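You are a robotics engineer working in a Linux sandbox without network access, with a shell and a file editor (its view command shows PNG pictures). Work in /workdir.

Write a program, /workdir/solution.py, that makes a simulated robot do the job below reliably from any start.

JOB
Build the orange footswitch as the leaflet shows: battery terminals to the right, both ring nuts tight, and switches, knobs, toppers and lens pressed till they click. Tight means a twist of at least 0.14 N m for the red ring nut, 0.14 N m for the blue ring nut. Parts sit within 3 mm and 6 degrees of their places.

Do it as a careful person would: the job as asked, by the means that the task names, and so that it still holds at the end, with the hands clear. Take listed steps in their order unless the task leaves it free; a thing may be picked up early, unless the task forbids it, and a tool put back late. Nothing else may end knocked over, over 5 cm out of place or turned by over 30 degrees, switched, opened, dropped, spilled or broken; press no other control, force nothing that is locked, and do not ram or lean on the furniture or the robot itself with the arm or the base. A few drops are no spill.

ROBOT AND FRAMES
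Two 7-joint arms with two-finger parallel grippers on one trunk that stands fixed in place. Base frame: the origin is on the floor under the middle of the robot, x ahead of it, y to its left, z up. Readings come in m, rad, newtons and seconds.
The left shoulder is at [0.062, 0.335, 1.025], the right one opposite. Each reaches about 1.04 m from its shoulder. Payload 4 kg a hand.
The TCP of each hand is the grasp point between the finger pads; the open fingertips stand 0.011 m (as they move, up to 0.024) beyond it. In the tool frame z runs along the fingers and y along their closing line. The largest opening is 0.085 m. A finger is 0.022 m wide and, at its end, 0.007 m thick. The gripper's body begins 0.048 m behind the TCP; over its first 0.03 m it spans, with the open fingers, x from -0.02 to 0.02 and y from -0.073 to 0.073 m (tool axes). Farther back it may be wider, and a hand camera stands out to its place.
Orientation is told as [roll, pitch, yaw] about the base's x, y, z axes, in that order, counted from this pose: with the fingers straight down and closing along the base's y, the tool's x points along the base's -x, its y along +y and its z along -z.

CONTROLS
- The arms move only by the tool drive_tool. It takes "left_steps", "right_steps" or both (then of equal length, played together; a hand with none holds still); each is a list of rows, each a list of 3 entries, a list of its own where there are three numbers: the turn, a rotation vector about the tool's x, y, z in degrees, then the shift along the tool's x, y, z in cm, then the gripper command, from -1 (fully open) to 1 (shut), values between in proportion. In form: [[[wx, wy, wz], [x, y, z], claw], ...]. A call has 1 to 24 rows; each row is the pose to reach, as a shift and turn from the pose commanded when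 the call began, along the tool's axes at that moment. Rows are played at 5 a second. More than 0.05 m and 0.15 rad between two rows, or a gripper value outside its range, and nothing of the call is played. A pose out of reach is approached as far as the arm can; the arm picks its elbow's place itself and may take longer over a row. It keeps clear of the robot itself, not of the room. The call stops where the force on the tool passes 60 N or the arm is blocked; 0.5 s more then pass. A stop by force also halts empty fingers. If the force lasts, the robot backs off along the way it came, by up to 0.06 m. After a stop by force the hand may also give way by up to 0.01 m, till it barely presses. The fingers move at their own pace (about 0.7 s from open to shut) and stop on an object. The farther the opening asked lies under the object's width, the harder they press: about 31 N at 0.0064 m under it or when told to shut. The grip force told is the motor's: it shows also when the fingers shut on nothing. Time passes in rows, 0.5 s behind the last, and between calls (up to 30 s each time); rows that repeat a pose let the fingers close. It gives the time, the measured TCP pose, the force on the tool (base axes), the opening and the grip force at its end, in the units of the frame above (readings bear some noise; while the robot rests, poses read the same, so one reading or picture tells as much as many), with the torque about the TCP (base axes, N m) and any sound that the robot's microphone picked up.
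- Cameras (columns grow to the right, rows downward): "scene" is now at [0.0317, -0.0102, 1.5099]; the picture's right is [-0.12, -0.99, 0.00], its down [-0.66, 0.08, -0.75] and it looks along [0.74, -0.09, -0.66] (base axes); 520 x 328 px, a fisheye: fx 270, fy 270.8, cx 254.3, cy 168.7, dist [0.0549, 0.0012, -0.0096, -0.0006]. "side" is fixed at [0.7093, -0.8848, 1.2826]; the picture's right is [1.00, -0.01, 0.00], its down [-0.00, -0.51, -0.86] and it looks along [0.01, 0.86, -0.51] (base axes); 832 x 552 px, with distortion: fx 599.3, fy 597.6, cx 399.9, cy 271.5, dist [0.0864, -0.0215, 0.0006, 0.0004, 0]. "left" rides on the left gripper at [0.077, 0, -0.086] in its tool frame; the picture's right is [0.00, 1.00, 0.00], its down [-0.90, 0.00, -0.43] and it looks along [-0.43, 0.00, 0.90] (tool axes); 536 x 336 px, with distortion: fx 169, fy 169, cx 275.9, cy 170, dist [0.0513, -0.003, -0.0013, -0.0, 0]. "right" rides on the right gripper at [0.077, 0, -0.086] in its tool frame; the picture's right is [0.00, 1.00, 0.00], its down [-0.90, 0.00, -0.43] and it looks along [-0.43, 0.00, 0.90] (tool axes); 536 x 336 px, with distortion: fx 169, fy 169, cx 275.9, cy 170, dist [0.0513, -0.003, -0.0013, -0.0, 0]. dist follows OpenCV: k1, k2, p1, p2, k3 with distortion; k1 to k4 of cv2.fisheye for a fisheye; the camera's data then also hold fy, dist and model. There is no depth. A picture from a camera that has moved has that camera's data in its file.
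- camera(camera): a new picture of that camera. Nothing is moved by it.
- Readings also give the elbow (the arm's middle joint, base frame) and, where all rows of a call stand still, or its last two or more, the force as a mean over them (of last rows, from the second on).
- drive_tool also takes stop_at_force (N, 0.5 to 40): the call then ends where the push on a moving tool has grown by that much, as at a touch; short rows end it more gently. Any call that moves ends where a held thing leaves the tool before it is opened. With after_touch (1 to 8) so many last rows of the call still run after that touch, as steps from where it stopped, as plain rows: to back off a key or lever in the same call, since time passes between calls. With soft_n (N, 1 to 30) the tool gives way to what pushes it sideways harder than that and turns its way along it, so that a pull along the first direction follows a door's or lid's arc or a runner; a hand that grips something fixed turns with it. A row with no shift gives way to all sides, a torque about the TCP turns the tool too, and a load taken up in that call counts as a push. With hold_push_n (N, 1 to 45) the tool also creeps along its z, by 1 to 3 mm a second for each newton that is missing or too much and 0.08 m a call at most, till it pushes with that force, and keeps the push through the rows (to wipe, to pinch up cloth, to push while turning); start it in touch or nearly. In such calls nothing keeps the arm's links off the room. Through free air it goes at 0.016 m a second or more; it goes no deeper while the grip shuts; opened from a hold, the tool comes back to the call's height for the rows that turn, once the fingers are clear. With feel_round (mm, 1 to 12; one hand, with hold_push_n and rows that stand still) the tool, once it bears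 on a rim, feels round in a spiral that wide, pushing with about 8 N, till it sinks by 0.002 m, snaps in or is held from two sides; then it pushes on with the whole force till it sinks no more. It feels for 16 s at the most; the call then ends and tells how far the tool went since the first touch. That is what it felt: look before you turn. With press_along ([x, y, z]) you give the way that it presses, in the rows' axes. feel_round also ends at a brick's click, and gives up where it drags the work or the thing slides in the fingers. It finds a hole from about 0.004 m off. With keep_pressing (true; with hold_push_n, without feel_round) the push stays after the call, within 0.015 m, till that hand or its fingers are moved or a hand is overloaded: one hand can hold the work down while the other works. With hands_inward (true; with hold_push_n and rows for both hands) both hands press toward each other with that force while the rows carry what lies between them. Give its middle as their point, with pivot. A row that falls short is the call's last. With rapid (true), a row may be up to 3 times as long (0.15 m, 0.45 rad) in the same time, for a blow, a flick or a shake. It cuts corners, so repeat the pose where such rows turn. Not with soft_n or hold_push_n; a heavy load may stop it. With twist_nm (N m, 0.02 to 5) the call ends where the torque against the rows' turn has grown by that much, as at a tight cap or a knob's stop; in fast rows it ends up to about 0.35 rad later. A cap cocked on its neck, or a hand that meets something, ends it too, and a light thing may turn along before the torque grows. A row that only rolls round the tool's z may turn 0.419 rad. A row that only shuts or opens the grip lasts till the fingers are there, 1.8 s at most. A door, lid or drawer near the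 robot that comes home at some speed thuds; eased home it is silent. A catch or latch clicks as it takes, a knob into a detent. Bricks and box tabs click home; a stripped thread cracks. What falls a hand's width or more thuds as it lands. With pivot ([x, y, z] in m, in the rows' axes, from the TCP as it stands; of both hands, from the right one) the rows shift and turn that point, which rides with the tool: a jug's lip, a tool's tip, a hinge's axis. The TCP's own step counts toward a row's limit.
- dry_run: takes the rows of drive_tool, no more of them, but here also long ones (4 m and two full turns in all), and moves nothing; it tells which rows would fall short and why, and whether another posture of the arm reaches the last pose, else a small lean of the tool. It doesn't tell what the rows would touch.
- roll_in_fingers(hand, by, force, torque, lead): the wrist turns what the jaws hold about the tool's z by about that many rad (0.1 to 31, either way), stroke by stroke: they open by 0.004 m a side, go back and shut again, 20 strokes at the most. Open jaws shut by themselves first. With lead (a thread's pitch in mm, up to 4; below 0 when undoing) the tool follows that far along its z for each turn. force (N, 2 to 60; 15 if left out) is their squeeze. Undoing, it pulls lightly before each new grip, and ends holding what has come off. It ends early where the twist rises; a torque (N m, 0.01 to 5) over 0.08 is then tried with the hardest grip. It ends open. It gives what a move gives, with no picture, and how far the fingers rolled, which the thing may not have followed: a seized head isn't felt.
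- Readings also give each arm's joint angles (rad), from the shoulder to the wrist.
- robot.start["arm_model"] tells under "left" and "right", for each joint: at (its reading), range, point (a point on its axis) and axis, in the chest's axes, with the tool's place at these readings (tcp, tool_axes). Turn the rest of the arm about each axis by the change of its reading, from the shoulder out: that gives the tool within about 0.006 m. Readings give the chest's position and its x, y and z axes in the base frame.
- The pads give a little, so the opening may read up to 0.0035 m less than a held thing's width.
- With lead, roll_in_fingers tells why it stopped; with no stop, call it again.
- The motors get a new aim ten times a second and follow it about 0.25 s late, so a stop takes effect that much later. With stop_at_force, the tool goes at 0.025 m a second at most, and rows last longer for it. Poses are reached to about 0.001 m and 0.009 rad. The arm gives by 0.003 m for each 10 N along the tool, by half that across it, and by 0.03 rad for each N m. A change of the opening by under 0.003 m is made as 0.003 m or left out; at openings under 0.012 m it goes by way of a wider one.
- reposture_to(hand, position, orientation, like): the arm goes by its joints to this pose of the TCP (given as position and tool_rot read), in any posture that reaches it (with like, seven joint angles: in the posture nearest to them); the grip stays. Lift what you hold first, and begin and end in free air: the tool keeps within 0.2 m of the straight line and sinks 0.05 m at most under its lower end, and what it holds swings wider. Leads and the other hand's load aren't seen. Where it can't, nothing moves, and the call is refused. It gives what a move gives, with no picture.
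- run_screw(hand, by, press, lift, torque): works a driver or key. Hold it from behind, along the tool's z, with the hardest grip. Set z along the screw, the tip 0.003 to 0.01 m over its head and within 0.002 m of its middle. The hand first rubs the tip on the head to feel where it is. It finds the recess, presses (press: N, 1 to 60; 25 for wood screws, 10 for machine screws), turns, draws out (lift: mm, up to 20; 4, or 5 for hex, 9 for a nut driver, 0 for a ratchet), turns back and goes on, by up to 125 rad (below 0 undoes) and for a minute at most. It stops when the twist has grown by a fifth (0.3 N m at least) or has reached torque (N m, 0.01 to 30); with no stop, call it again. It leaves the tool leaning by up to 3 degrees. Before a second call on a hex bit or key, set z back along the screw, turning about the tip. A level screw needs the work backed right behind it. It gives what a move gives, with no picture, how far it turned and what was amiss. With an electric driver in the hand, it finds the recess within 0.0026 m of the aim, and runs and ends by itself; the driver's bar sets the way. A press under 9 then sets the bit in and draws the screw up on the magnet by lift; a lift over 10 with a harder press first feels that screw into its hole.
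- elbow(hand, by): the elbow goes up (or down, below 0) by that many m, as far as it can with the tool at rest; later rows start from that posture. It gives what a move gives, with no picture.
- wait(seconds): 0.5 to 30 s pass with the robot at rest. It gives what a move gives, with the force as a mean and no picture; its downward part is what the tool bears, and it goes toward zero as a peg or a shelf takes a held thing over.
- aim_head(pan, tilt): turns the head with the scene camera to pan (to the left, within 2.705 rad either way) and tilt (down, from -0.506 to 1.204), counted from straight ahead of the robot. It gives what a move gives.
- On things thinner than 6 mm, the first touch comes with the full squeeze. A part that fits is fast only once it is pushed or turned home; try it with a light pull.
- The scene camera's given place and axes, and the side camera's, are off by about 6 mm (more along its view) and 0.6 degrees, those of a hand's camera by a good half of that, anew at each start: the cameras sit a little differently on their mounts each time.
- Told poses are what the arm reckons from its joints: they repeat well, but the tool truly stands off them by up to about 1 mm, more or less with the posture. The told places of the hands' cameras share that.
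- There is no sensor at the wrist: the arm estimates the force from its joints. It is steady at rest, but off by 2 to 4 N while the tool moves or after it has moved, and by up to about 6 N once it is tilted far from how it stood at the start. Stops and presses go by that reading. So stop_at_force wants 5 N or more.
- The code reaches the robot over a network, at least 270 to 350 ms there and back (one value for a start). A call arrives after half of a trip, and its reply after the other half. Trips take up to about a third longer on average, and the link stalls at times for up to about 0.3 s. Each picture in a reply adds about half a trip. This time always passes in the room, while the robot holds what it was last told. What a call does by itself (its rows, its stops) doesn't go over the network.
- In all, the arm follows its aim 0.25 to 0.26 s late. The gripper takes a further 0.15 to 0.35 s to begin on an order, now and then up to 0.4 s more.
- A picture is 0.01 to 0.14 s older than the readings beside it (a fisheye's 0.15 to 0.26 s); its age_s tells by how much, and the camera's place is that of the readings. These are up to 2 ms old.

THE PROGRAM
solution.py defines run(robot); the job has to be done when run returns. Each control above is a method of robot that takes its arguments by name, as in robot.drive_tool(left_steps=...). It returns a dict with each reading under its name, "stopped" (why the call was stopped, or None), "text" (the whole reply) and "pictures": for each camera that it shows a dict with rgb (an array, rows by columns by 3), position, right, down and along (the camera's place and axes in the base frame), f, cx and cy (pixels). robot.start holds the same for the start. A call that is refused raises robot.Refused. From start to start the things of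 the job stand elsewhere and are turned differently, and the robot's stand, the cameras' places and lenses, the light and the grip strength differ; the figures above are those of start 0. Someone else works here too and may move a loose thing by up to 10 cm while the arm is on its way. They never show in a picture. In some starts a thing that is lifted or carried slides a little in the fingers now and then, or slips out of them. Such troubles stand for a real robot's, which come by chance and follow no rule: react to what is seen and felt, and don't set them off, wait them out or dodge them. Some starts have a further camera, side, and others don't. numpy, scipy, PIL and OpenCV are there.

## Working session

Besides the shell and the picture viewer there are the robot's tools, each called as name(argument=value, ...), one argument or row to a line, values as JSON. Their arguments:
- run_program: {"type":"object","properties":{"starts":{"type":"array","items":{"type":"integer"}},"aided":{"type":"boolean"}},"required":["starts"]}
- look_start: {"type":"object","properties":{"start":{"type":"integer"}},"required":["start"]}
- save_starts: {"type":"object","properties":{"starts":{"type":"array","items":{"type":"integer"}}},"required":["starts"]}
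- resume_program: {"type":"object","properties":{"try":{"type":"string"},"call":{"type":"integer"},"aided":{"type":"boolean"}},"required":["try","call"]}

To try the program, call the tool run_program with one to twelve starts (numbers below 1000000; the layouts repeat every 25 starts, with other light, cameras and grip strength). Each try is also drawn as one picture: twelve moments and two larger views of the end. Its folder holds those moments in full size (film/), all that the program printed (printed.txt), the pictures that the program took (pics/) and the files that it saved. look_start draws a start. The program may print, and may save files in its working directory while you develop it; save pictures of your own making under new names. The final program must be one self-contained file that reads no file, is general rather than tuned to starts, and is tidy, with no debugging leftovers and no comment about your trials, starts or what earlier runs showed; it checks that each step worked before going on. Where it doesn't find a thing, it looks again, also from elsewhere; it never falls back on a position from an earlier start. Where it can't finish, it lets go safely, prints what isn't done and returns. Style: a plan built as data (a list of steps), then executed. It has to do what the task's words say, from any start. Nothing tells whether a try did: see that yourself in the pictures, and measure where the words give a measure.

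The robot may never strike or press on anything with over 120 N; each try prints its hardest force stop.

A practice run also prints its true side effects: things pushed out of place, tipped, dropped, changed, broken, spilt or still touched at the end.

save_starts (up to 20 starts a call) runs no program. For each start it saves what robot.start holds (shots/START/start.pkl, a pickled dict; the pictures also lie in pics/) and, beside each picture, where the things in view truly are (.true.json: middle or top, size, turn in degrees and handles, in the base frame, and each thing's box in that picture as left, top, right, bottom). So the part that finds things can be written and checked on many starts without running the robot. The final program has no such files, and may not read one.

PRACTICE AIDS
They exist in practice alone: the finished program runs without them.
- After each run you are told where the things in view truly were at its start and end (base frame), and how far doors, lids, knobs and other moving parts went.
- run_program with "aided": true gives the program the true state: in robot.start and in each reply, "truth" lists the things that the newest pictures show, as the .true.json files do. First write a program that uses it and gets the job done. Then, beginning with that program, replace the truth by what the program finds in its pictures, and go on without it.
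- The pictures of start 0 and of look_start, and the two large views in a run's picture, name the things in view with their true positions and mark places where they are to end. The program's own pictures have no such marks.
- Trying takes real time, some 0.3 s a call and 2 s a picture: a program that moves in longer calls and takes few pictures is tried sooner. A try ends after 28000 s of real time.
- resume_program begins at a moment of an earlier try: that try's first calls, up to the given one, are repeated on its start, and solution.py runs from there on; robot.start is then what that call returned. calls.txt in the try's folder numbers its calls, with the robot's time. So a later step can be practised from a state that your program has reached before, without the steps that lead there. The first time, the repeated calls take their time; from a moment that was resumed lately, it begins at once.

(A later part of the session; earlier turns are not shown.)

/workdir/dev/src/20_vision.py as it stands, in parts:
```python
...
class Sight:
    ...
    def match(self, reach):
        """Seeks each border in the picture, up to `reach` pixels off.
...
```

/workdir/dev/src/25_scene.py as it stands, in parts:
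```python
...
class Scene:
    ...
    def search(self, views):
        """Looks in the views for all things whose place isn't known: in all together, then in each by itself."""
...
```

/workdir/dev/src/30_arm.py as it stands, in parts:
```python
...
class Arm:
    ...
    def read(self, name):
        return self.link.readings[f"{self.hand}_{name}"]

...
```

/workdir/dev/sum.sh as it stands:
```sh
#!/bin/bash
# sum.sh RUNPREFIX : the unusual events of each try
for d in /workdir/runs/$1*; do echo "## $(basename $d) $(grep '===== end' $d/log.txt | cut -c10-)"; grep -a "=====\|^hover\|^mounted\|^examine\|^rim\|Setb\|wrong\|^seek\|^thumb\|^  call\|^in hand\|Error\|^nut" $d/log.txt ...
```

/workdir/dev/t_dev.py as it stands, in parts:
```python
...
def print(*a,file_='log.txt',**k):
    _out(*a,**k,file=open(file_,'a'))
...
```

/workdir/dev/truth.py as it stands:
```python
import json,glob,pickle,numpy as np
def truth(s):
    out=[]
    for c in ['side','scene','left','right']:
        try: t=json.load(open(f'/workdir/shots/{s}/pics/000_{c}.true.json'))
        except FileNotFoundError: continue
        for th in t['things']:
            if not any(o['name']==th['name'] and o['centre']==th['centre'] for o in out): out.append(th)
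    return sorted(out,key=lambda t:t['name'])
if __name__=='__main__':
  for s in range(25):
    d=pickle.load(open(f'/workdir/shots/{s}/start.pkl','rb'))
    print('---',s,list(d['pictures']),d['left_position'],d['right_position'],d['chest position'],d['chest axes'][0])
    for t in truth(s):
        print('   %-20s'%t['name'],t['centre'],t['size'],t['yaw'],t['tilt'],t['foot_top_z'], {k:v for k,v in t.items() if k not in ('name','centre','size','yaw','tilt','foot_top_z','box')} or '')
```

```bash
cd /workdir/dev; awk '/===== 0/,/===== 1/' /workdir/runs/018_start110/log.txt | cut -c1-170 | head -30; head -4 /workdir/runs/018_start110/log.txt; python3 nv.py 018_start110 all battery
```

```text
===== 0 battery call 38 clock 73.1 real 98 cpu 17
examine battery 2 0.7 (0.8171,0.2420,0.7657) up [-0. -0.  1.] yaw 42
   TRUE green battery [11.2  9.1  0.4] tilt 0 0.0 yaw -137.0 42.1 [0.757, 0.774]
examine battery 3 0.7 (0.8172,0.2420,0.7657) up [-0.  0.  1.] yaw 42
   TRUE green battery [11.3  9.1  0.4] tilt 0 0.0 yaw -137.0 42.2 [0.757, 0.774]
plan cost 0.5 20.7 False
move left (0.813,0.238,0.787) 222/14/0 False
hover 0.61 (0.8173,0.2420,0.7657) up [-0.  0.  1.] yaw 42 [ 0.1 -0.1  0. ]
grip 26.4 [ 0.1  0.  -0.2] [0.  0.3 0. ]
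stop (0.621,0.065,0.787) 90/14/0
in hand 0.57 0.56 [0.1 0.  0.4] [-0.   0.1  0. ] 26.4
   truth green battery [  0.5 -15.4   1.4] tilt 2 0.1 yaw 90.0 -90.3
examine battery 2 0.61 (0.6215,0.0624,0.7651) up [ 0.  0. -1.] yaw 90
   TRUE green battery [  0.5 -12.5   0.4] tilt 0 180.0 yaw 90.0 89.5 [0.757, 0.774]
examine battery 3 0.46 (0.6214,0.0624,0.7651) up [ 0.  0. -1.] yaw 89
   TRUE green battery [  0.4 -12.5   0.4] tilt 0 180.0 yaw 90.0 89.1 [0.757, 0.774]
examine battery 2 0.69 (0.6211,0.0737,0.7657) up [-0.  0.  1.] yaw 89
   TRUE green battery [ 0.1 -1.2  0.4] tilt 0 0.0 yaw 90.0 89.1 [0.757, 0.774]
examine battery 3 0.75 (0.6212,0.0740,0.7657) up [-0.  0.  1.] yaw 89
   TRUE green battery [ 0.2 -0.9  0.4] tilt 0 0.0 yaw 90.0 89.4 [0.757, 0.774]
plan cost 0.2 6.9 True
move right (0.621,0.074,0.785) 269/0/0 (0.696,-0.101,0.788) 90/0/0
hover 0.59 (0.6215,0.0730,0.7657) up [-0.  0.  1.] yaw 91 [ 0.3 -1.   0. ]
grip 26.4 [ 0.3  0.  -0.1] [0.  0.4 0. ]
in hand 0.82 0.91 [0.2 0.  0.9] [ 0. -1.  0.] 26.4
   truth green battery [-0.3 -0.7 -0.1] tilt 1 1.3 yaw -90.0 -89.7
plate [-0.1 -0. ] -0.02 0.95
above [-0.4 -0.5 15.1] allowed 4.0 [ 0.2 -0.8  0.2] False
touch [-0.3  0.3  0.7] allowed 4.0 [-0.2 -0.4  2.1] False
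plate [-0.   0.4] 0.04 0.96
calib right 0.84 [ 0.6957 -0.101   0.7576] -90.0
calib left 0.69 [ 0.696  -0.1005  0.7568] -89.98
battery (0.8166,0.2411,0.7657) up [ 0. -0.  1.] yaw 42
red switch (0.6637,0.2493,0.7674) up [1. 0. 0.] yaw 103
```

View /workdir/dev/a.png

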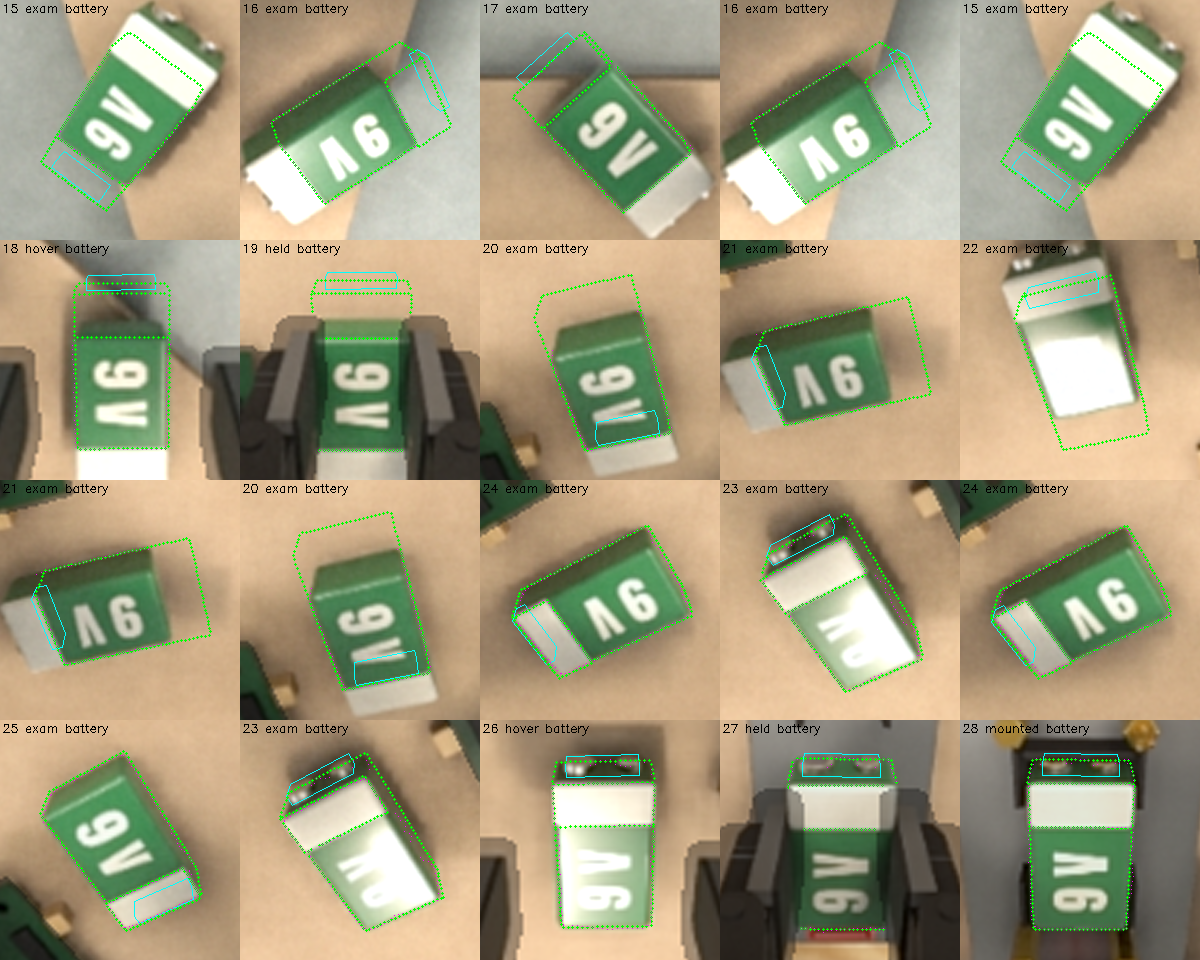

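```bash
cd /workdir/dev; awk '/===== 0/,/===== 1/' /workdir/runs/018_start108/log.txt | grep -v "  survey" | cut -c1-150 | head -24; echo; awk '/===== 4/,/===== 5/' /workdir/runs/018_start108/log.txt | grep -v "  survey" | cut -c1-150 | head -50; ./sum.sh 018_start108 | cut -c1-400
```

```text
===== 0 battery call 40 clock 74.0 real 100 cpu 17
examine battery 2 0.92 (0.8193,0.3200,0.7656) up [0. 0. 1.] yaw 115
   TRUE green battery [1.3 0.1 0.3] tilt 0 0.0 yaw 115.0 115.2 [0.757, 0.774]
plan cost 0.6 21.0 False
move left (0.815,0.318,0.784) 205/14/0 False
hover 0.91 (0.8193,0.3200,0.7656) up [0. 0. 1.] yaw 115 [ 0. -0.  0.]
grip 48.7 [-0.1  0.   0.1] [0.  0.1 0. ]
stop (0.625,0.112,0.784) 23/14/0
in hand 0.87 0.9 [-0.3  0.  -0.8] [-0.1 -1.1  0.1] 48.5
   truth green battery [0.3 0.2 0.4] tilt 0 1.0 yaw -68.0 -67.6
Setback with the battery: something is in the way of putting the battery down
examine battery 2 0.92 (0.8196,0.3199,0.7656) up [0. 0. 1.] yaw 115
   TRUE green battery [1.6 1.  0.3] tilt 0 0.0 yaw 115.0 115.4 [0.757, 0.774]
plan cost 0.6 20.9 False
move left (0.815,0.318,0.784) 205/14/0 False
hover 0.92 (0.8196,0.3199,0.7656) up [0. 0. 1.] yaw 115 [ 0. -0.  0.]
grip 48.7 [-0.1 -0.   0. ] [0.  0.1 0. ]
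stop (0.624,0.113,0.783) 45/14/0
in hand 0.92 0.93 [ 0.1  0.1 -0.3] [-0.1 -0.8  0.1] 48.7
   truth green battery [ 0.9  0.4 -0. ] tilt 0 0.9 yaw -45.0 -45.2
examine battery 2 0.93 (0.6215,0.1108,0.7656) up [-0.  0.  1.] yaw -46
   TRUE green battery [0.6 0.7 0.3] tilt 0 0.0 yaw -45.0 -46.3 [0.757, 0.774]
plan cost 0.4 6.7 True
move right (0.622,0.111,0.785) 314/0/0 (0.696,-0.050,0.788) 270/0/0

===== 4 cover call 226 clock 485.7 real 594 cpu 36
examine cover 2 0.7 (0.9115,0.0548,0.7682) up [-0.09  0.06  0.99] yaw 47
   TRUE orange cover [45.5 48.8 -4.8] tilt 6 6.1 yaw 48.0 46.6 [0.745, 0.8]
examine cover 3 0.67 (0.9114,0.0550,0.7683) up [-0.09  0.05  0.99] yaw 47
   TRUE orange cover [45.4 49.  -4.7] tilt 6 5.8 yaw 48.0 46.6 [0.745, 0.8]
plan cost 3.6 21.3 False
move right (0.901,0.043,0.783) 223/47/-4 False
hover 0.6 (0.9101,0.0565,0.7683) up [-0.09  0.05  0.99] yaw 48 [-1.3  1.5  0. ]
grip 58.1 [-0.2  0.   0.2] [0.  0.3 0. ]
stop (0.598,-0.026,0.790) 270/52/0
in hand 0.52 0.51 [ 0.3  0.  -1.7] [0.  0.7 0. ] 58.1
   truth orange cover [-1.1 66.5  6.8] tilt 4 0.7 yaw 90.0 90.1
examine cover 2 0.51 (0.5984,-0.0094,0.7766) up [-0.  0.  1.] yaw 91
   TRUE orange cover [ 0.4 67.6 -6.4] tilt 4 0.0 yaw 90.0 91.4 [0.757, 0.809]
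examine cover 3 0.53 (0.5965,-0.0095,0.7766) up [-0.  0.  1.] yaw -91
   TRUE orange cover [-1.5 67.5 -6.4] tilt 4 0.0 yaw 90.0 -91.2 [0.757, 0.809]
plan cost 0.5 0.9 True
move right (0.596,-0.009,0.788) 89/0/0 (0.696,-0.050,0.792) 90/0/0
hover 0.71 (0.5964,-0.0096,0.7766) up [-0.  0.  1.] yaw -91 [-0.1 -0.1  0. ]
grip 58.3 [-0.   0.   0.1] [0.  0.4 0. ]
in hand 0.8 0.84 [-0.4 -0.1 -2.3] [-0.   4.4 -0.5] 58.1
   truth orange cover [-1.5 68.5 -2.9] tilt 3 4.2 yaw 91.0 -89.3
plate [0. 0.] 0.0 0.0
above [-0.2 -0.2 68.2] allowed 4.0 [-0.8 -0.4 -1.8] False
rim [-0.1 -0.3 37. ] allowed 4.0 [ 1.1 -0.2 -0.8] False
  call 269 stopped in row 8 (right hand): it sank and bears again, or is held from two sides; the commanded pose is now t []
touch [ 6.2 -1.  31.8] allowed 4.0 [-0.5  0.2 -2.2] False
in hand 0.75 0.76 [ 0.2 -0.   0.1] [-0.  -2.5 -0. ] 58.1
   truth orange cover [ 0.1 68.8  4.9] tilt 4 2.3 yaw 90.0 -90.1
plate [0. 0.] 0.0 0.0
above [ 0.1  0.2 68.4] allowed 4.0 [ 0.2 -0.5 -2.5] False
rim [-0.2  0.7 36.1] allowed 4.0 [-1.2  0.3 -0.3] False
  call 275 stopped in row 8 (right hand): it sank and bears again, or is held from two sides; the commanded pose is now t []
touch [ 6.9  1.8 30.8] allowed 4.0 [ 1.8 -1.3 -1.5] False
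in hand 0.76 0.77 [ 0.4 -0.  -0.5] [-0.  -2.4 -0.1] 58.1
   truth orange cover [-0.8 68.7  4.9] tilt 4 2.2 yaw 90.0 -89.6
plate [0. 0.] 0.0 0.0
above [-0.4 -0.1 68.1] allowed 4.0 [-0.3  0.1 -1.8] False
rim [-0.8  0.3 36. ] allowed 4.0 [-0.2 -0.1 -1.3] False
  call 281 stopped in row 8 (right hand): it sank and bears again, or is held from two sides; the commanded pose is now t []
touch [ 5.6  0.6 30.8] allowed 4.0 [ 0.4  0.1 -1. ] False
Setback with the cover: the cover doesn't go onto its seat
examine cover 2 0.87 (0.5963,-0.0773,0.7766) up [-0.  0.  1.] yaw 90
   TRUE orange cover [ 2.3 -0.3 -6.4] tilt 6 0.0 yaw 88.0 89.9 [0.757, 0.809]
plan cost 0.1 1.0 True
move right (0.596,-0.077,0.788) 90/0/0 (0.696,-0.050,0.792) 270/0/0
hover 0.9 (0.5942,-0.0774,0.7766) up [-0.  0.  1.] yaw 89 [-2.1 -0.1  0. ]
grip 58.1 [-0.2 -0.  -0.3] [0.  0.6 0. ]
in hand 0.79 0.9 [ 0.3  0.  -3.8] [-0.   5.1 -0. ] 58.1
   truth orange cover [-1.   0.6 -1.9] tilt 4 5.3 yaw -90.0 -89.7
## 018_start108  call 681 clock 1752.6 real 2161 cpu 64

   0:Setback with the battery: something is in the way of putting the battery down 2:h0.42 3:M0.59/0.59 4:e0.51 4:e0.53 4:rim 4:rim 4:rim 
   4:Setback with the cover: the cover doesn't go onto its seat 6:h0.39 10:e 10:seek 10:seek 10:seek 10:seek 10:e 10:e0.29 10:seek 10:seek 10:seek 10:seek 10:seek 10:e 
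   10:Setback with the knob: the knob isn't to be made out 11:seek 12:thumbTrue 13:rim 
```

```bash
cd /workdir/dev; python3 nv.py 018_start108 exam cover; grep -a "cover" /workdir/runs/018_start108/log.txt | head -3; awk '/===== 10/,/===== 11/' /workdir/runs/018_start108/log.txt | grep -v "  survey" | cut -c1-150 | head -30
```

```text
cover (0.8658,0.0065,0.7724) up [-0.06  0.07  1.  ] yaw 48
  survey cover (0.9015,0.0562,0.7751) up [0.09 0.27 0.96] yaw -133
===== 4 cover call 226 clock 485.7 real 594 cpu 36
===== 10 knob call 496 clock 1371.5 real 1775 cpu 51
examine knob 2 0.0 False
seek knob [0.48 0.07 0.76] False
seek knob [0.48 0.07 0.76] False
seek knob [0.56 0.11 0.76] False
seek knob [ 0.56 -0.05  0.76] (0.6574,0.0084,0.7980) up [ 0.76 -0.17 -0.63] yaw -97
examine knob 2 0.0 False
examine knob 2 0.29 (0.4819,0.0063,0.7546) up [1. 0. 0.] yaw -90
   TRUE fluted knob [-223.1   28.3  -55.4] tilt 0 90.0 yaw 19.0 -89.9 [0.801, 0.819]
seek knob [0.48 0.   0.76] False
seek knob [0.48 0.   0.76] False
seek knob [ 0.56 -0.05  0.76] False
seek knob [0.56 0.11 0.76] False
seek knob [ 0.7  -0.05  0.76] (0.7066,-0.0465,0.8233) up [0.9  0.25 0.36] yaw -8
examine knob 2 0.0 False
Setback with the knob: the knob isn't to be made out
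examine knob 2 0.9 (0.6197,-0.3521,0.7661) up [-0.  0.  1.] yaw -0
   TRUE fluted knob [-0.3 -0.1  0.1] tilt 0 0.0 yaw -142.0 -0.4 [0.757, 0.775]
plan cost 0.1 2.4 True
move right (0.620,-0.355,0.786) 270/7/0 (0.705,-0.052,0.831) 300/7/0
hover 0.77 (0.6197,-0.3521,0.7661) up [-0.  0.  1.] yaw 0 [0. 0. 0.]
grip 18.7 [ 0.2 -0.   0. ] [ 0. -0.  0.]
in hand 0.44 0.45 [-0.7  0.1  0.8] [-0.  -2.8 -0. ] 18.7
   truth fluted knob [-0.4 -0.3 -1.2] tilt 0 2.5 yaw -112.0 29.8
plate [-0.1  0.4] -0.0 0.96
above [-0.  -0.4 17.9] allowed 4.0 [-0.7  0.9  0.1] False
touch [-0.1 -0.1  1.1] allowed 4.0 [-0.7 -0.1  2.1] False
  call 589  ['heard: snap']
push [-0.1  0.1 -0.6] allowed 4.0 [-0.7  0.   4.6] True
===== 11 knob call 592 clock 1571.3 real 1937 cpu 61
```

View /workdir/dev/a.png

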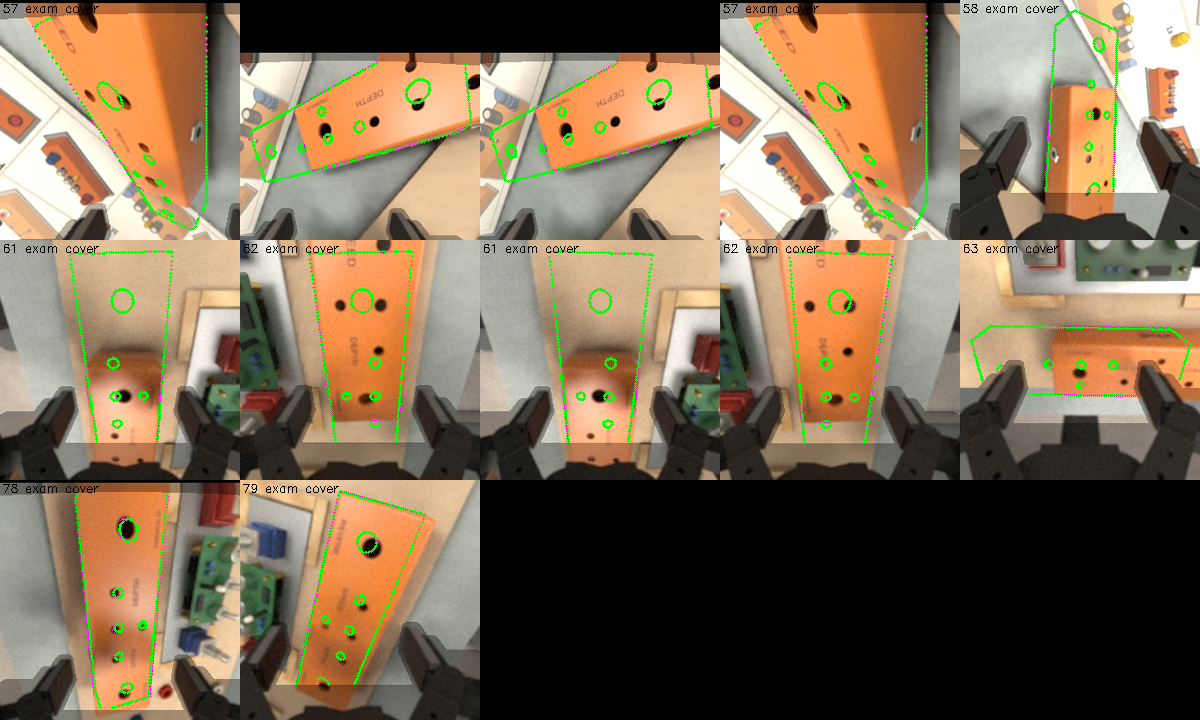

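```bash
cd /workdir/dev; grep -a "knob\|Setb" /workdir/runs/018_start108/log.txt | cut -c1-100 | head -16; echo; awk '/===== 14/,/===== end/' /workdir/runs/018_start122/log.txt | grep -v "  survey\|TRUE\|plan cost" | cut -c1-120 | head -36; echo;  grep -a -B22 "Setb" /workdir/runs/018_start104/log.txt | cut -c1-130
```

```text
knob (0.7854,-0.3785,0.7661) up [-0.  0.  1.] yaw -4
knob (0.6206,-0.3521,0.7661) up [-0.  0.  1.] yaw 2
knob (0.7210,-0.3758,0.7661) up [-0.  0.  1.] yaw -9
Setback with the battery: something is in the way of putting the battery down
  survey knob (0.4839,0.0693,0.7546) up [1. 0. 0.] yaw 89
  survey knob (0.7211,-0.3758,0.7661) up [-0.  0.  1.] yaw -1
  survey knob (0.7854,-0.3784,0.7661) up [-0.  0.  1.] yaw 2
Setback with the cover: the cover doesn't go onto its seat
  survey knob (0.7855,-0.3784,0.7661) up [-0.  0.  1.] yaw -1
  survey knob (0.4841,0.0693,0.7546) up [1. 0. 0.] yaw 89
  survey knob (0.6207,-0.3518,0.7661) up [-0.  0.  1.] yaw -1
===== 9 knob call 476 clock 1332.6 real 1734 cpu 50
examine knob 2 0.89 (0.7850,-0.3790,0.7661) up [-0.  0.  1.] yaw 3
   TRUE fluted knob [-0.   0.   0.1] tilt 0 0.0 yaw -8.0 2.9 [0.757, 0.775]
   truth fluted knob [-0.3 -0.6 -0.3] tilt 1 0.8 yaw 19.0 30.0
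===== 10 knob call 496 clock 1371.5 real 1775 cpu 51

===== 14 lens call 558 clock 1458.8 real 1842 cpu 45
examine lens 2 0.92 (0.5150,-0.3769,0.7520) up [ 0.89  0.   -0.45] yaw 61
examine lens 3 0.91 (0.5147,-0.3770,0.7520) up [ 0.89  0.   -0.45] yaw 61
move right (0.517,-0.372,0.774) 61/13/0 False
hover 0.91 (0.5146,-0.3771,0.7520) up [ 0.89  0.   -0.45] yaw 61 [-0.1 -0.1  0. ]
grip 12.5 [-0.   0.  -0.1] [0.  0.2 0. ]
stop (0.598,-0.216,0.786) 90/-14/0
in hand 0.5 0.5 [-0.3 -0.   0.4] [ 0.   0.2 -0. ] 12.5
   truth yellow lens [-0.5  1.2 -0.7] tilt 90 90.2 yaw -179.0 109.4
examine lens 2 0.91 (0.5968,-0.2114,0.7632) up [1. 0. 0.] yaw -90
move right (0.597,-0.197,0.786) 270/-32/0 False
hover 0.74 (0.5968,-0.2114,0.7632) up [1. 0. 0.] yaw -89 [-0. -0.  0.]
wrong width 0.0
examine lens 2 0.0 False
examine lens 2 0.85 (0.5853,-0.2164,0.7640) up [ 0.89  0.   -0.45] yaw 131
examine lens 3 0.89 (0.5850,-0.2162,0.7632) up [1. 0. 0.] yaw -68
move right (0.580,-0.203,0.786) 292/-32/0 False
hover 0.79 (0.5850,-0.2162,0.7632) up [1. 0. 0.] yaw -68 [-0.  0.  0.]
wrong width 0.0
examine lens 2 0.84 (0.5869,-0.2182,0.7632) up [1. 0. 0.] yaw -80
move right (0.583,-0.196,0.780) 100/58/0 False
hover 0.89 (0.5868,-0.2182,0.7632) up [1. 0. 0.] yaw -69 [-0.  -0.1  0. ]
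wrong width 0.0
examine lens 2 0.91 (0.5881,-0.2216,0.7632) up [-0.  0.  1.] yaw 6
move right (0.588,-0.222,0.784) 141/0/0 (0.681,-0.050,0.827) 180/0/0
hover 0.89 (0.5880,-0.2215,0.7632) up [-0.  0.  1.] yaw 10 [-0.1  0.   0. ]
wrong width 15.9
examine lens 2 0.92 (0.5894,-0.2225,0.7632) up [1. 0. 0.] yaw 86
move right (0.588,-0.237,0.786) 86/-32/0 False
hover 0.85 (0.5895,-0.2226,0.7632) up [1. 0. 0.] yaw 90 [ 0. -0.  0.]
wrong width 0.0
examine lens 2 0.83 (0.5918,-0.2216,0.7632) up [1. 0. 0.] yaw 89
move right (0.591,-0.244,0.780) 269/58/0 False
hover 0.76 (0.5912,-0.2217,0.7632) up [1. 0. 0.] yaw 74 [-0.6 -0.1  0. ]
wrong width 0.0
examine lens 2 0.92 (0.5921,-0.2175,0.7632) up [1. 0. 0.] yaw 36

   TRUE fluted knob [0.3 0.4 0.4] tilt 0 0.0 yaw -90.0 -6.4 [0.757, 0.775]
plan cost 0.0 0.0 True
move right (0.741,-0.460,0.785) 279/0/0 (0.704,-0.072,0.829) 315/0/0
hover 0.93 (0.7413,-0.4596,0.7664) up [-0.  0.  1.] yaw -8 [-0. -0.  0.]
grip 18.7 [-0. -0.  0.] [0. 0. 0.]
in hand 0.87 0.87 [-0.4 -0.   1. ] [-0.  -0.9 -0. ] 18.7
   truth fluted knob [ 1.   0.  -0.4] tilt 0 0.9 yaw -54.0 30.0
plate [-0.2  0.4] -0.1 0.97
above [-0.6  0.1 17.7] allowed 4.0 [1.  0.2 0.9] False
touch [0.2 0.7 0.5] allowed 4.0 [1.3 1.1 2.9] False
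  call 414  ['heard: snap']
push [ 0.5  0.8 -0.5] allowed 4.0 [0.7 0.4 5.3] True
===== 10 knob call 417 clock 1186.6 real 1628 cpu 35
examine knob 2 0.94 (0.7793,-0.4225,0.7664) up [-0.  0.  1.] yaw -4
   TRUE fluted knob [0.3 0.5 0.4] tilt 0 0.0 yaw -174.0 -3.6 [0.757, 0.775]
plan cost 0.1 3.0 True
move right (0.778,-0.421,0.787) 131/7/0 (0.705,-0.098,0.831) 60/7/0
hover 0.91 (0.7793,-0.4225,0.7664) up [-0.  0.  1.] yaw -5 [ 0. -0.  0.]
grip 18.7 [-0.1  0.  -0. ] [ 0. -0.  0.]
in hand 0.38 0.4 [-0.6  0.1  0.7] [-0. -2. -0.] 18.7
   truth fluted knob [ 0.9  0.9 -0.5] tilt 0 1.9 yaw 115.0 -74.8
plate [-0.3 -0.2] 0.14 0.69
Setback with the knob: the knob doesn't go onto its seat
```

```bash
cd /workdir/dev; cat > tr1.py <<'E'
from truth import truth
for s in range(25):
    T=truth(s);print(s,*[f"{t['name'].replace(' ','_')}({t['centre'][0]:.3f},{t['centre'][1]:.3f},{t['centre'][2]:.3f})t{t['tilt']}" for t in T if t['tilt']>2 and 'stomp' not in t['name']])
E
python3 tr1.py; grep -a "lens" /workdir/runs/018_start122/log.txt | head -2;  awk '/===== 14/,/===== end/' /workdir/runs/018_start122/log.txt | grep -v "  survey\|plan cost" | cut -c1-120 | tail -n +8 | grep -a "TRUE\|^move\|wrong\|grip\|^stop\|Setb\|truth\|touch\|push" | head -60
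```

```text
0 green_battery(0.775,0.311,0.762)t19
1 orange_cover(0.859,-0.004,0.773)t5 yellow_lens(0.513,-0.426,0.751)t87
2
3 green_battery(0.759,0.411,0.762)t19
4 orange_cover(0.860,0.207,0.773)t5
5
6 orange_cover(0.851,0.104,0.771)t14
7 orange_cover(0.844,0.082,0.774)t8
8 orange_cover(0.866,0.006,0.773)t6
9 orange_cover(0.866,0.226,0.773)t5
10 orange_cover(0.848,0.030,0.774)t7
11 orange_cover(0.888,-0.019,0.771)t13 red_switch_topper(0.510,-0.221,0.751)t180
12 orange_cover(0.863,0.109,0.770)t13
13 orange_cover(0.842,-0.004,0.775)t8
14 fluted_knob(0.840,-0.509,0.754)t87 orange_cover(0.839,-0.008,0.774)t16
15 orange_cover(0.840,0.000,0.774)t13
16 orange_cover(0.856,0.192,0.774)t6
17 orange_cover(0.871,0.170,0.772)t5
18 orange_cover(0.848,0.021,0.773)t9
19
20 green_battery(0.845,0.303,0.758)t90 orange_cover(0.837,0.012,0.775)t9 red_switch_topper(0.507,-0.246,0.751)t180
21
22 blue_switch_topper(0.505,-0.348,0.751)t180 orange_cover(0.847,0.173,0.772)t14 yellow_lens(0.516,-0.377,0.752)t117
23
24 green_battery(0.742,0.363,0.761)t20
lens (0.5168,-0.3773,0.7520) up [ 0.89  0.   -0.45] yaw 73
===== 14 lens call 558 clock 1458.8 real 1842 cpu 45
grip 12.5 [-0.   0.  -0.1] [0.  0.2 0. ]
stop (0.598,-0.216,0.786) 90/-14/0
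   truth yellow lens [-0.5  1.2 -0.7] tilt 90 90.2 yaw -179.0 109.4
   TRUE yellow lens [-1.2 -0.2  0.2] tilt 87 90.0 yaw 173.0 -90.1 [0.755, 0.772]
move right (0.597,-0.197,0.786) 270/-32/0 False
wrong width 0.0
   TRUE yellow lens [-0.8 -0.3  0.9] tilt 90 117.0 yaw 22.0 130.6 [0.756, 0.771]
   TRUE yellow lens [-1.  -0.   0.2] tilt 90 90.0 yaw 22.0 -67.6 [0.756, 0.771]
move right (0.580,-0.203,0.786) 292/-32/0 False
wrong width 0.0
   TRUE yellow lens [-0.1  0.   0.2] tilt 87 90.0 yaw 27.0 -80.3 [0.755, 0.772]
move right (0.583,-0.196,0.780) 100/58/0 False
wrong width 0.0
   TRUE yellow lens [-0.9  0.4  0.4] tilt 87 0.0 yaw 0.0 6.1 [0.755, 0.772]
move right (0.588,-0.222,0.784) 141/0/0 (0.681,-0.050,0.827) 180/0/0
wrong width 15.9
   TRUE yellow lens [-1.6 -1.7  0.2] tilt 90 90.0 yaw -3.0 85.6 [0.754, 0.772]
move right (0.588,-0.237,0.786) 86/-32/0 False
wrong width 0.0
   TRUE yellow lens [-1.2 -1.8  0.2] tilt 87 90.0 yaw -35.0 88.9 [0.755, 0.772]
move right (0.591,-0.244,0.780) 269/58/0 False
wrong width 0.0
   TRUE yellow lens [-3.  -0.6  0.2] tilt 90 90.0 yaw -52.0 35.5 [0.756, 0.771]
move right (0.584,-0.230,0.787) 26/-31/18 False
wrong width 0.0
Setback with the lens: the lens couldn't be got into a good grip
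   TRUE yellow lens [-2.6 -0.4  0.9] tilt 87 117.0 yaw -54.0 -141.0 [0.755, 0.772]
   TRUE yellow lens [-1.   0.5  0.2] tilt 87 90.0 yaw -54.0 -140.5 [0.755, 0.772]
move right (0.602,-0.212,0.789) 225/-21/-9 False
wrong width 0.0
   TRUE yellow lens [-1.   0.2  0.2] tilt 87 90.0 yaw -51.0 -143.1 [0.755, 0.772]
move right (0.596,-0.219,0.784) 217/0/0 False
grip 12.8 [ 0. -0.  0.] [ 0.  -0.1  0. ]
stop (0.598,-0.211,0.784) 315/0/0
   truth yellow lens [-0.2  0.4 -0.5] tilt 87 89.6 yaw 48.0 -27.8
   TRUE yellow lens [-0.5 -0.2  0.2] tilt 90 90.0 yaw 47.0 -46.1 [0.754, 0.772]
move right (0.588,-0.200,0.786) 314/-32/0 False
wrong width 0.0
   TRUE yellow lens [-0.3 -0.   0.9] tilt 87 117.0 yaw 53.0 151.8 [0.755, 0.772]
   TRUE yellow lens [-0.8  0.1  0.2] tilt 87 90.0 yaw 53.0 -40.6 [0.755, 0.772]
move right (0.586,-0.193,0.780) 139/58/7 False
wrong width 0.0
   TRUE yellow lens [-1.6  0.9  0.2] tilt 87 90.0 yaw 38.0 -57.8 [0.755, 0.772]
move right (0.593,-0.208,0.787) 296/-21/16 False
wrong width 0.0
   TRUE yellow lens [-0.9  0.3  0.2] tilt 90 90.0 yaw 42.0 -48.8 [0.754, 0.772]
move left (0.603,-0.196,0.788) 320/-31/-25 False
wrong width 0.0
   TRUE yellow lens [-0.4  0.2  0.2] tilt 90 90.0 yaw 41.0 -52.7 [0.756, 0.771]
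move right (0.604,-0.216,0.784) 307/0/0 False
grip 12.8 [ 0.  -0.  -0.2] [ 0.  -0.2  0. ]
stop (0.598,-0.210,0.782) 113/0/0
   truth yellow lens [-1.1  1.7 -0.6] tilt 90 90.3 yaw -156.0 -99.8
   TRUE yellow lens [-1.6  0.2  0.2] tilt 90 90.0 yaw -157.0 117.9 [0.754, 0.772]
move right (0.601,-0.224,0.786) 118/-32/0 False
wrong width 0.0
Setback with the lens: the lens couldn't be got into a good grip
   TRUE yellow lens [-1.3  0.7  0.2] tilt 90 90.0 yaw -166.0 108.4 [0.756, 0.771]
move right (0.604,-0.225,0.778) 288/66/0 False
grip 12.8 [ 0.3  0.  -0.1] [ 0.  -0.6  0. ]
```

```bash
cd /workdir/dev; tail -22 /workdir/runs/018_start122/log.txt | cut -c1-130; for r in 017_start101 017_start122; do echo $r; awk '/===== 14/,/===== end/' /workdir/runs/$r/log.txt | grep -a "TRUE\|^move\|wrong\|grip\|^stop\|Setb\|truth\|touch\|push" | cut -c1-120 | head -24; done; python3 -c "
from truth import truth
for t in truth(0): print(t['name'],t['size'])" | sort -u
```

```text
   TRUE yellow lens [-1.3  0.7  0.2] tilt 90 90.0 yaw -166.0 108.4 [0.756, 0.771]
plan cost 6.7 23.8 False
move right (0.604,-0.225,0.778) 288/66/0 False
hover 0.83 (0.5986,-0.2091,0.7632) up [1. 0. 0.] yaw 109 [-0.  0.  0.]
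grip 12.8 [ 0.3  0.  -0.1] [ 0.  -0.6  0. ]
stop (0.612,-0.206,0.784) 195/-24/0
in hand 0.51 0.51 [0. 0. 0.] [0. 0. 0.] 12.8
   truth yellow lens [-1.5 -0.2 -0.1] tilt 3 0.1 yaw 122.0 15.3
examine lens 2 0.88 (0.5975,-0.2106,0.7632) up [-0.  0.  1.] yaw -2
   TRUE yellow lens [-0.5  0.4  0.4] tilt 0 0.0 yaw 121.0 -2.3 [0.757, 0.77]
plan cost 0.0 0.7 True
move right (0.597,-0.211,0.784) 298/0/0 (0.681,-0.050,0.827) 180/0/0
hover 0.92 (0.5975,-0.2106,0.7632) up [-0.  0.  1.] yaw -6 [0. 0. 0.]
grip 12.8 [ 0.1  0.  -0. ] [0.  0.1 0. ]
in hand 0.83 0.83 [-0.1 -0.   0.4] [-0.  -0.3  0. ] 12.8
   truth yellow lens [-0.9  0.  -1.7] tilt 0 0.4 yaw 5.0 -119.5
plate [-0.  -0.3] -0.02 0.86
above [ 0.2 -0.8 13.3] allowed 4.0 [-0.2  1.7  1.2] False
touch [ 0.  -0.2  0.7] allowed 4.0 [0.6 1.5 3.2] False
  call 922  ['heard: snap']
push [-0.2 -0.4 -0.8] allowed 4.0 [-0.8  0.8  5.9] True
===== end call 926 clock 2216.4 real 2466 cpu 94
017_start101
   TRUE yellow lens [-0.7 -1.6  1.2] tilt 87 90.0 yaw -54.0 -141.5 [0.743, 0.76]
move right (0.523,-0.419,0.775) 218/-32/0 (0.598,-0.239,0.781) 90/58/0 False
wrong width 0.0
   TRUE yellow lens [-1.  -1.2  1.2] tilt 90 90.0 yaw -69.0 -160.2 [0.742, 0.76]
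move right (0.521,-0.432,0.775) 200/-22/0 (0.598,-0.239,0.778) 90/68/0 False
   truth yellow lens [ 0.1 -3.6 -0. ] tilt 1 1.4 yaw -125.0 90.1
   TRUE yellow lens [-1.6 -2.8  1.8] tilt 0 117.0 yaw -118.0 -124.7 [0.757, 0.77]
   TRUE yellow lens [-0.3 -1.6  1.4] tilt 0 0.0 yaw -118.0 -5.3 [0.757, 0.77]
move right (0.599,-0.258,0.785) 220/0/0 (0.682,-0.101,0.828) 195/0/0 True
   truth yellow lens [-0.6 -1.9 -0.9] tilt 1 0.2 yaw -143.0 -30.0
touch [-0.2  0.4 15.4] allowed 20.6 [0.8 0.5 1.2] False
push [-0.1  0.4  5. ] allowed 20.6 [-1.  -0.5  2.8] False
017_start122
blue ring nut [0.024, 0.024, 0.008]
blue stomp switch [0.021, 0.021, 0.05]
blue switch topper [0.022, 0.022, 0.012]
circuit card [0.086, 0.044, 0.032]
fluted knob [0.019, 0.019, 0.018]
footswitch plate [0.206, 0.072, 0.031]
green battery [0.049, 0.026, 0.017]
nylon washer [0.027, 0.027, 0.002]
orange cover [0.186, 0.058, 0.039]
red ring nut [0.024, 0.024, 0.008]
red stomp switch [0.021, 0.021, 0.05]
red switch topper [0.022, 0.022, 0.012]
yellow lens [0.013, 0.013, 0.013]
```

```bash
cd /workdir/dev; awk -F' ' '$1>=50 && $1<=58' /workdir/runs/018_start108/replies.txt | cut -c1-250; cat > ft1.py <<'E'
import re,glob
# force stops: residual force and what follows
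for d in sorted(glob.glob('/workdir/runs/01[78]_*')):
    L=open(d+'/log.txt').read().split('\n')
    print(d.split('/')[-1],[l[13:60] for l in L if l.startswith('Setback') and ('way of' in l or 'met some' in l or 'held back' in l)])
E
python3 ft1.py | grep -v "\[\]"
```

```text
50  left_steps=3 |t 114.1 [0.8149, 0.3181, 0.8018] [0.002, 0.245, -2.702] [-0.2, 0.2, -0.1] [-0.09, 0.11, -0.06] 0.0612 0.1
51  left_steps=4 stop_at_force=10 |t 115.7 [0.8152, 0.318, 0.7844] [0.002, 0.245, -2.704] [0.9, -1.7, -0.4] [0.27, 0.18, 0.14] 0.0612 0.0
52  left_steps=1 |t 117.7 [0.8152, 0.3181, 0.7846] [0.0, 0.245, -2.702] [0.4, -0.9, 0.0] [0.17, 0.11, 0.09] 0.0487 27.9
53  left_steps=3 stop_at_force=20 |t 119.1 [0.8148, 0.3183, 0.7987] [0.0, 0.245, -2.702] [-0.9, -1.8, -1.2] [0.38, -0.18, 0.06] 0.0485 28.8
54  left_steps=22 |t 124.4 [0.6647, 0.1548, 0.8504] [0.092, 0.112, 1.063] [0.0, 1.6, -2.8] [-0.12, 0.04, 0.01] 0.0485 28.3
55  left_steps=10 |t 127.2 [0.625, 0.1125, 0.8099] [0.0, 0.246, 0.393] [-0.6, 0.6, -2.2] [-0.01, -0.2, -0.02] 0.0485 29.3
56 elbow hand=left by=0.2 |t 128.8 [0.6251, 0.1121, 0.8107] [0.0, 0.246, 0.393] [-0.6, -0.2, -0.5] [0.21, -0.18, -0.05] 0.0485 28.5 left hand out of reach, approached as far as the arm can: row 1
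57  left_steps=1 |t 129.8 [0.6251, 0.112, 0.8089] [0.0, 0.246, 0.393] [0.5, -0.7, -1.5] [0.21, 0.03, -0.04] 0.0485 28.1
017_start100 ['the battery: the fingers met something at the b']
017_start1007 ['the red switch: something is in the way of putt', 'the red switch: the fingers met something at th', 'the red switch: something is in the way of putt', 'the red switch: something is in the way of putt', 'the red switch: something is in the way of putt', 'the red switch: something is in the way of putt']
017_start109 ['the blue switch: the fingers met something at t', 'the blue switch: the fingers met something at t']
017_start114 ['the red switch: the fingers met something at th']
017_start5 ['the blue switch: the fingers met something at t']
018_start108 ['the battery: something is in the way of putting']
018_start110 ['the cover: something is in the way of putting t', 'the cover: something is in the way of putting t', 'the knob: something is in the way of putting th', 'the knob: something is in the way of putting th']
```

```bash
cd /workdir/dev; awk -F' ' '$1>=58 && $1<=63' /workdir/runs/018_start108/replies.txt | cut -c1-200; cat > ft2.py <<'E'
import re,glob,numpy as np
# guarded moves: which were stopped, and in which row
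rows=[]
for d in sorted(glob.glob('/workdir/runs/018_*')):
    for l in open(d+'/replies.txt'):
        m=re.match(r'(\d+)  ?(\w*)steps=(\d+) stop_at_force=(\d+).*\|t ([\d.]+) (\[.*?\]) (\[.*?\]) (\[.*?\]) (\[.*?\]) ([\d.]+) ([\d.]+)(.*)',l)
        if not m: continue
        r=re.search(r'stopped in row (\d+)',m[12])
        if r and int(m[4])<=10 and int(r[1])<=3 and int(m[3])>4: print(d[-8:],m[1],m[2],'rows',m[3],'F',m[4],'row',r[1],m[6],m[8],m[10])
E
python3 ft2.py | head -30
```

```text
59  left_steps=1 |t 131.2 [0.6246, 0.1124, 0.8044] [-0.004, 0.265, 0.4] [0.6, -1.9, -2.1] [0.26, -0.07, -0.08] 0.0485 28.8
60  left_steps=9 stop_at_force=6 |t 133.0 [0.6252, 0.1123, 0.7947] [-0.002, 0.263, 0.398] [-0.1, -0.3, -0.7] [0.06, -0.11, -0.09] 0.0485 28.5 stopped in row 5 (left hand): the force on the tool change
61  left_steps=1 |t 134.0 [0.6252, 0.1123, 0.7949] [-0.002, 0.263, 0.398] [-0.1, -0.3, -0.7] [0.08, -0.11, -0.08] 0.0485 28.8
62  left_steps=22 |t 139.3 [0.7758, 0.275, 0.8499] [-0.086, 0.113, 2.911] [-0.7, -2.8, -1.8] [0.46, -0.07, 0.02] 0.0485 28.4
63  left_steps=10 |t 142.1 [0.8148, 0.3181, 0.8144] [0.007, 0.248, -2.702] [0.3, -0.5, -2.2] [0.15, 0.19, 0.03] 0.0485 28.3
start110 684 right_ rows 13 F 6 row 3 [0.6244, -0.0567, 0.8192] [-0.7, -1.2, 4.2] 0.0185
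start110 902 right_ rows 10 F 6 row 3 [0.621, -0.0458, 0.8108] [-1.4, -0.8, 3.3] 0.0175
```

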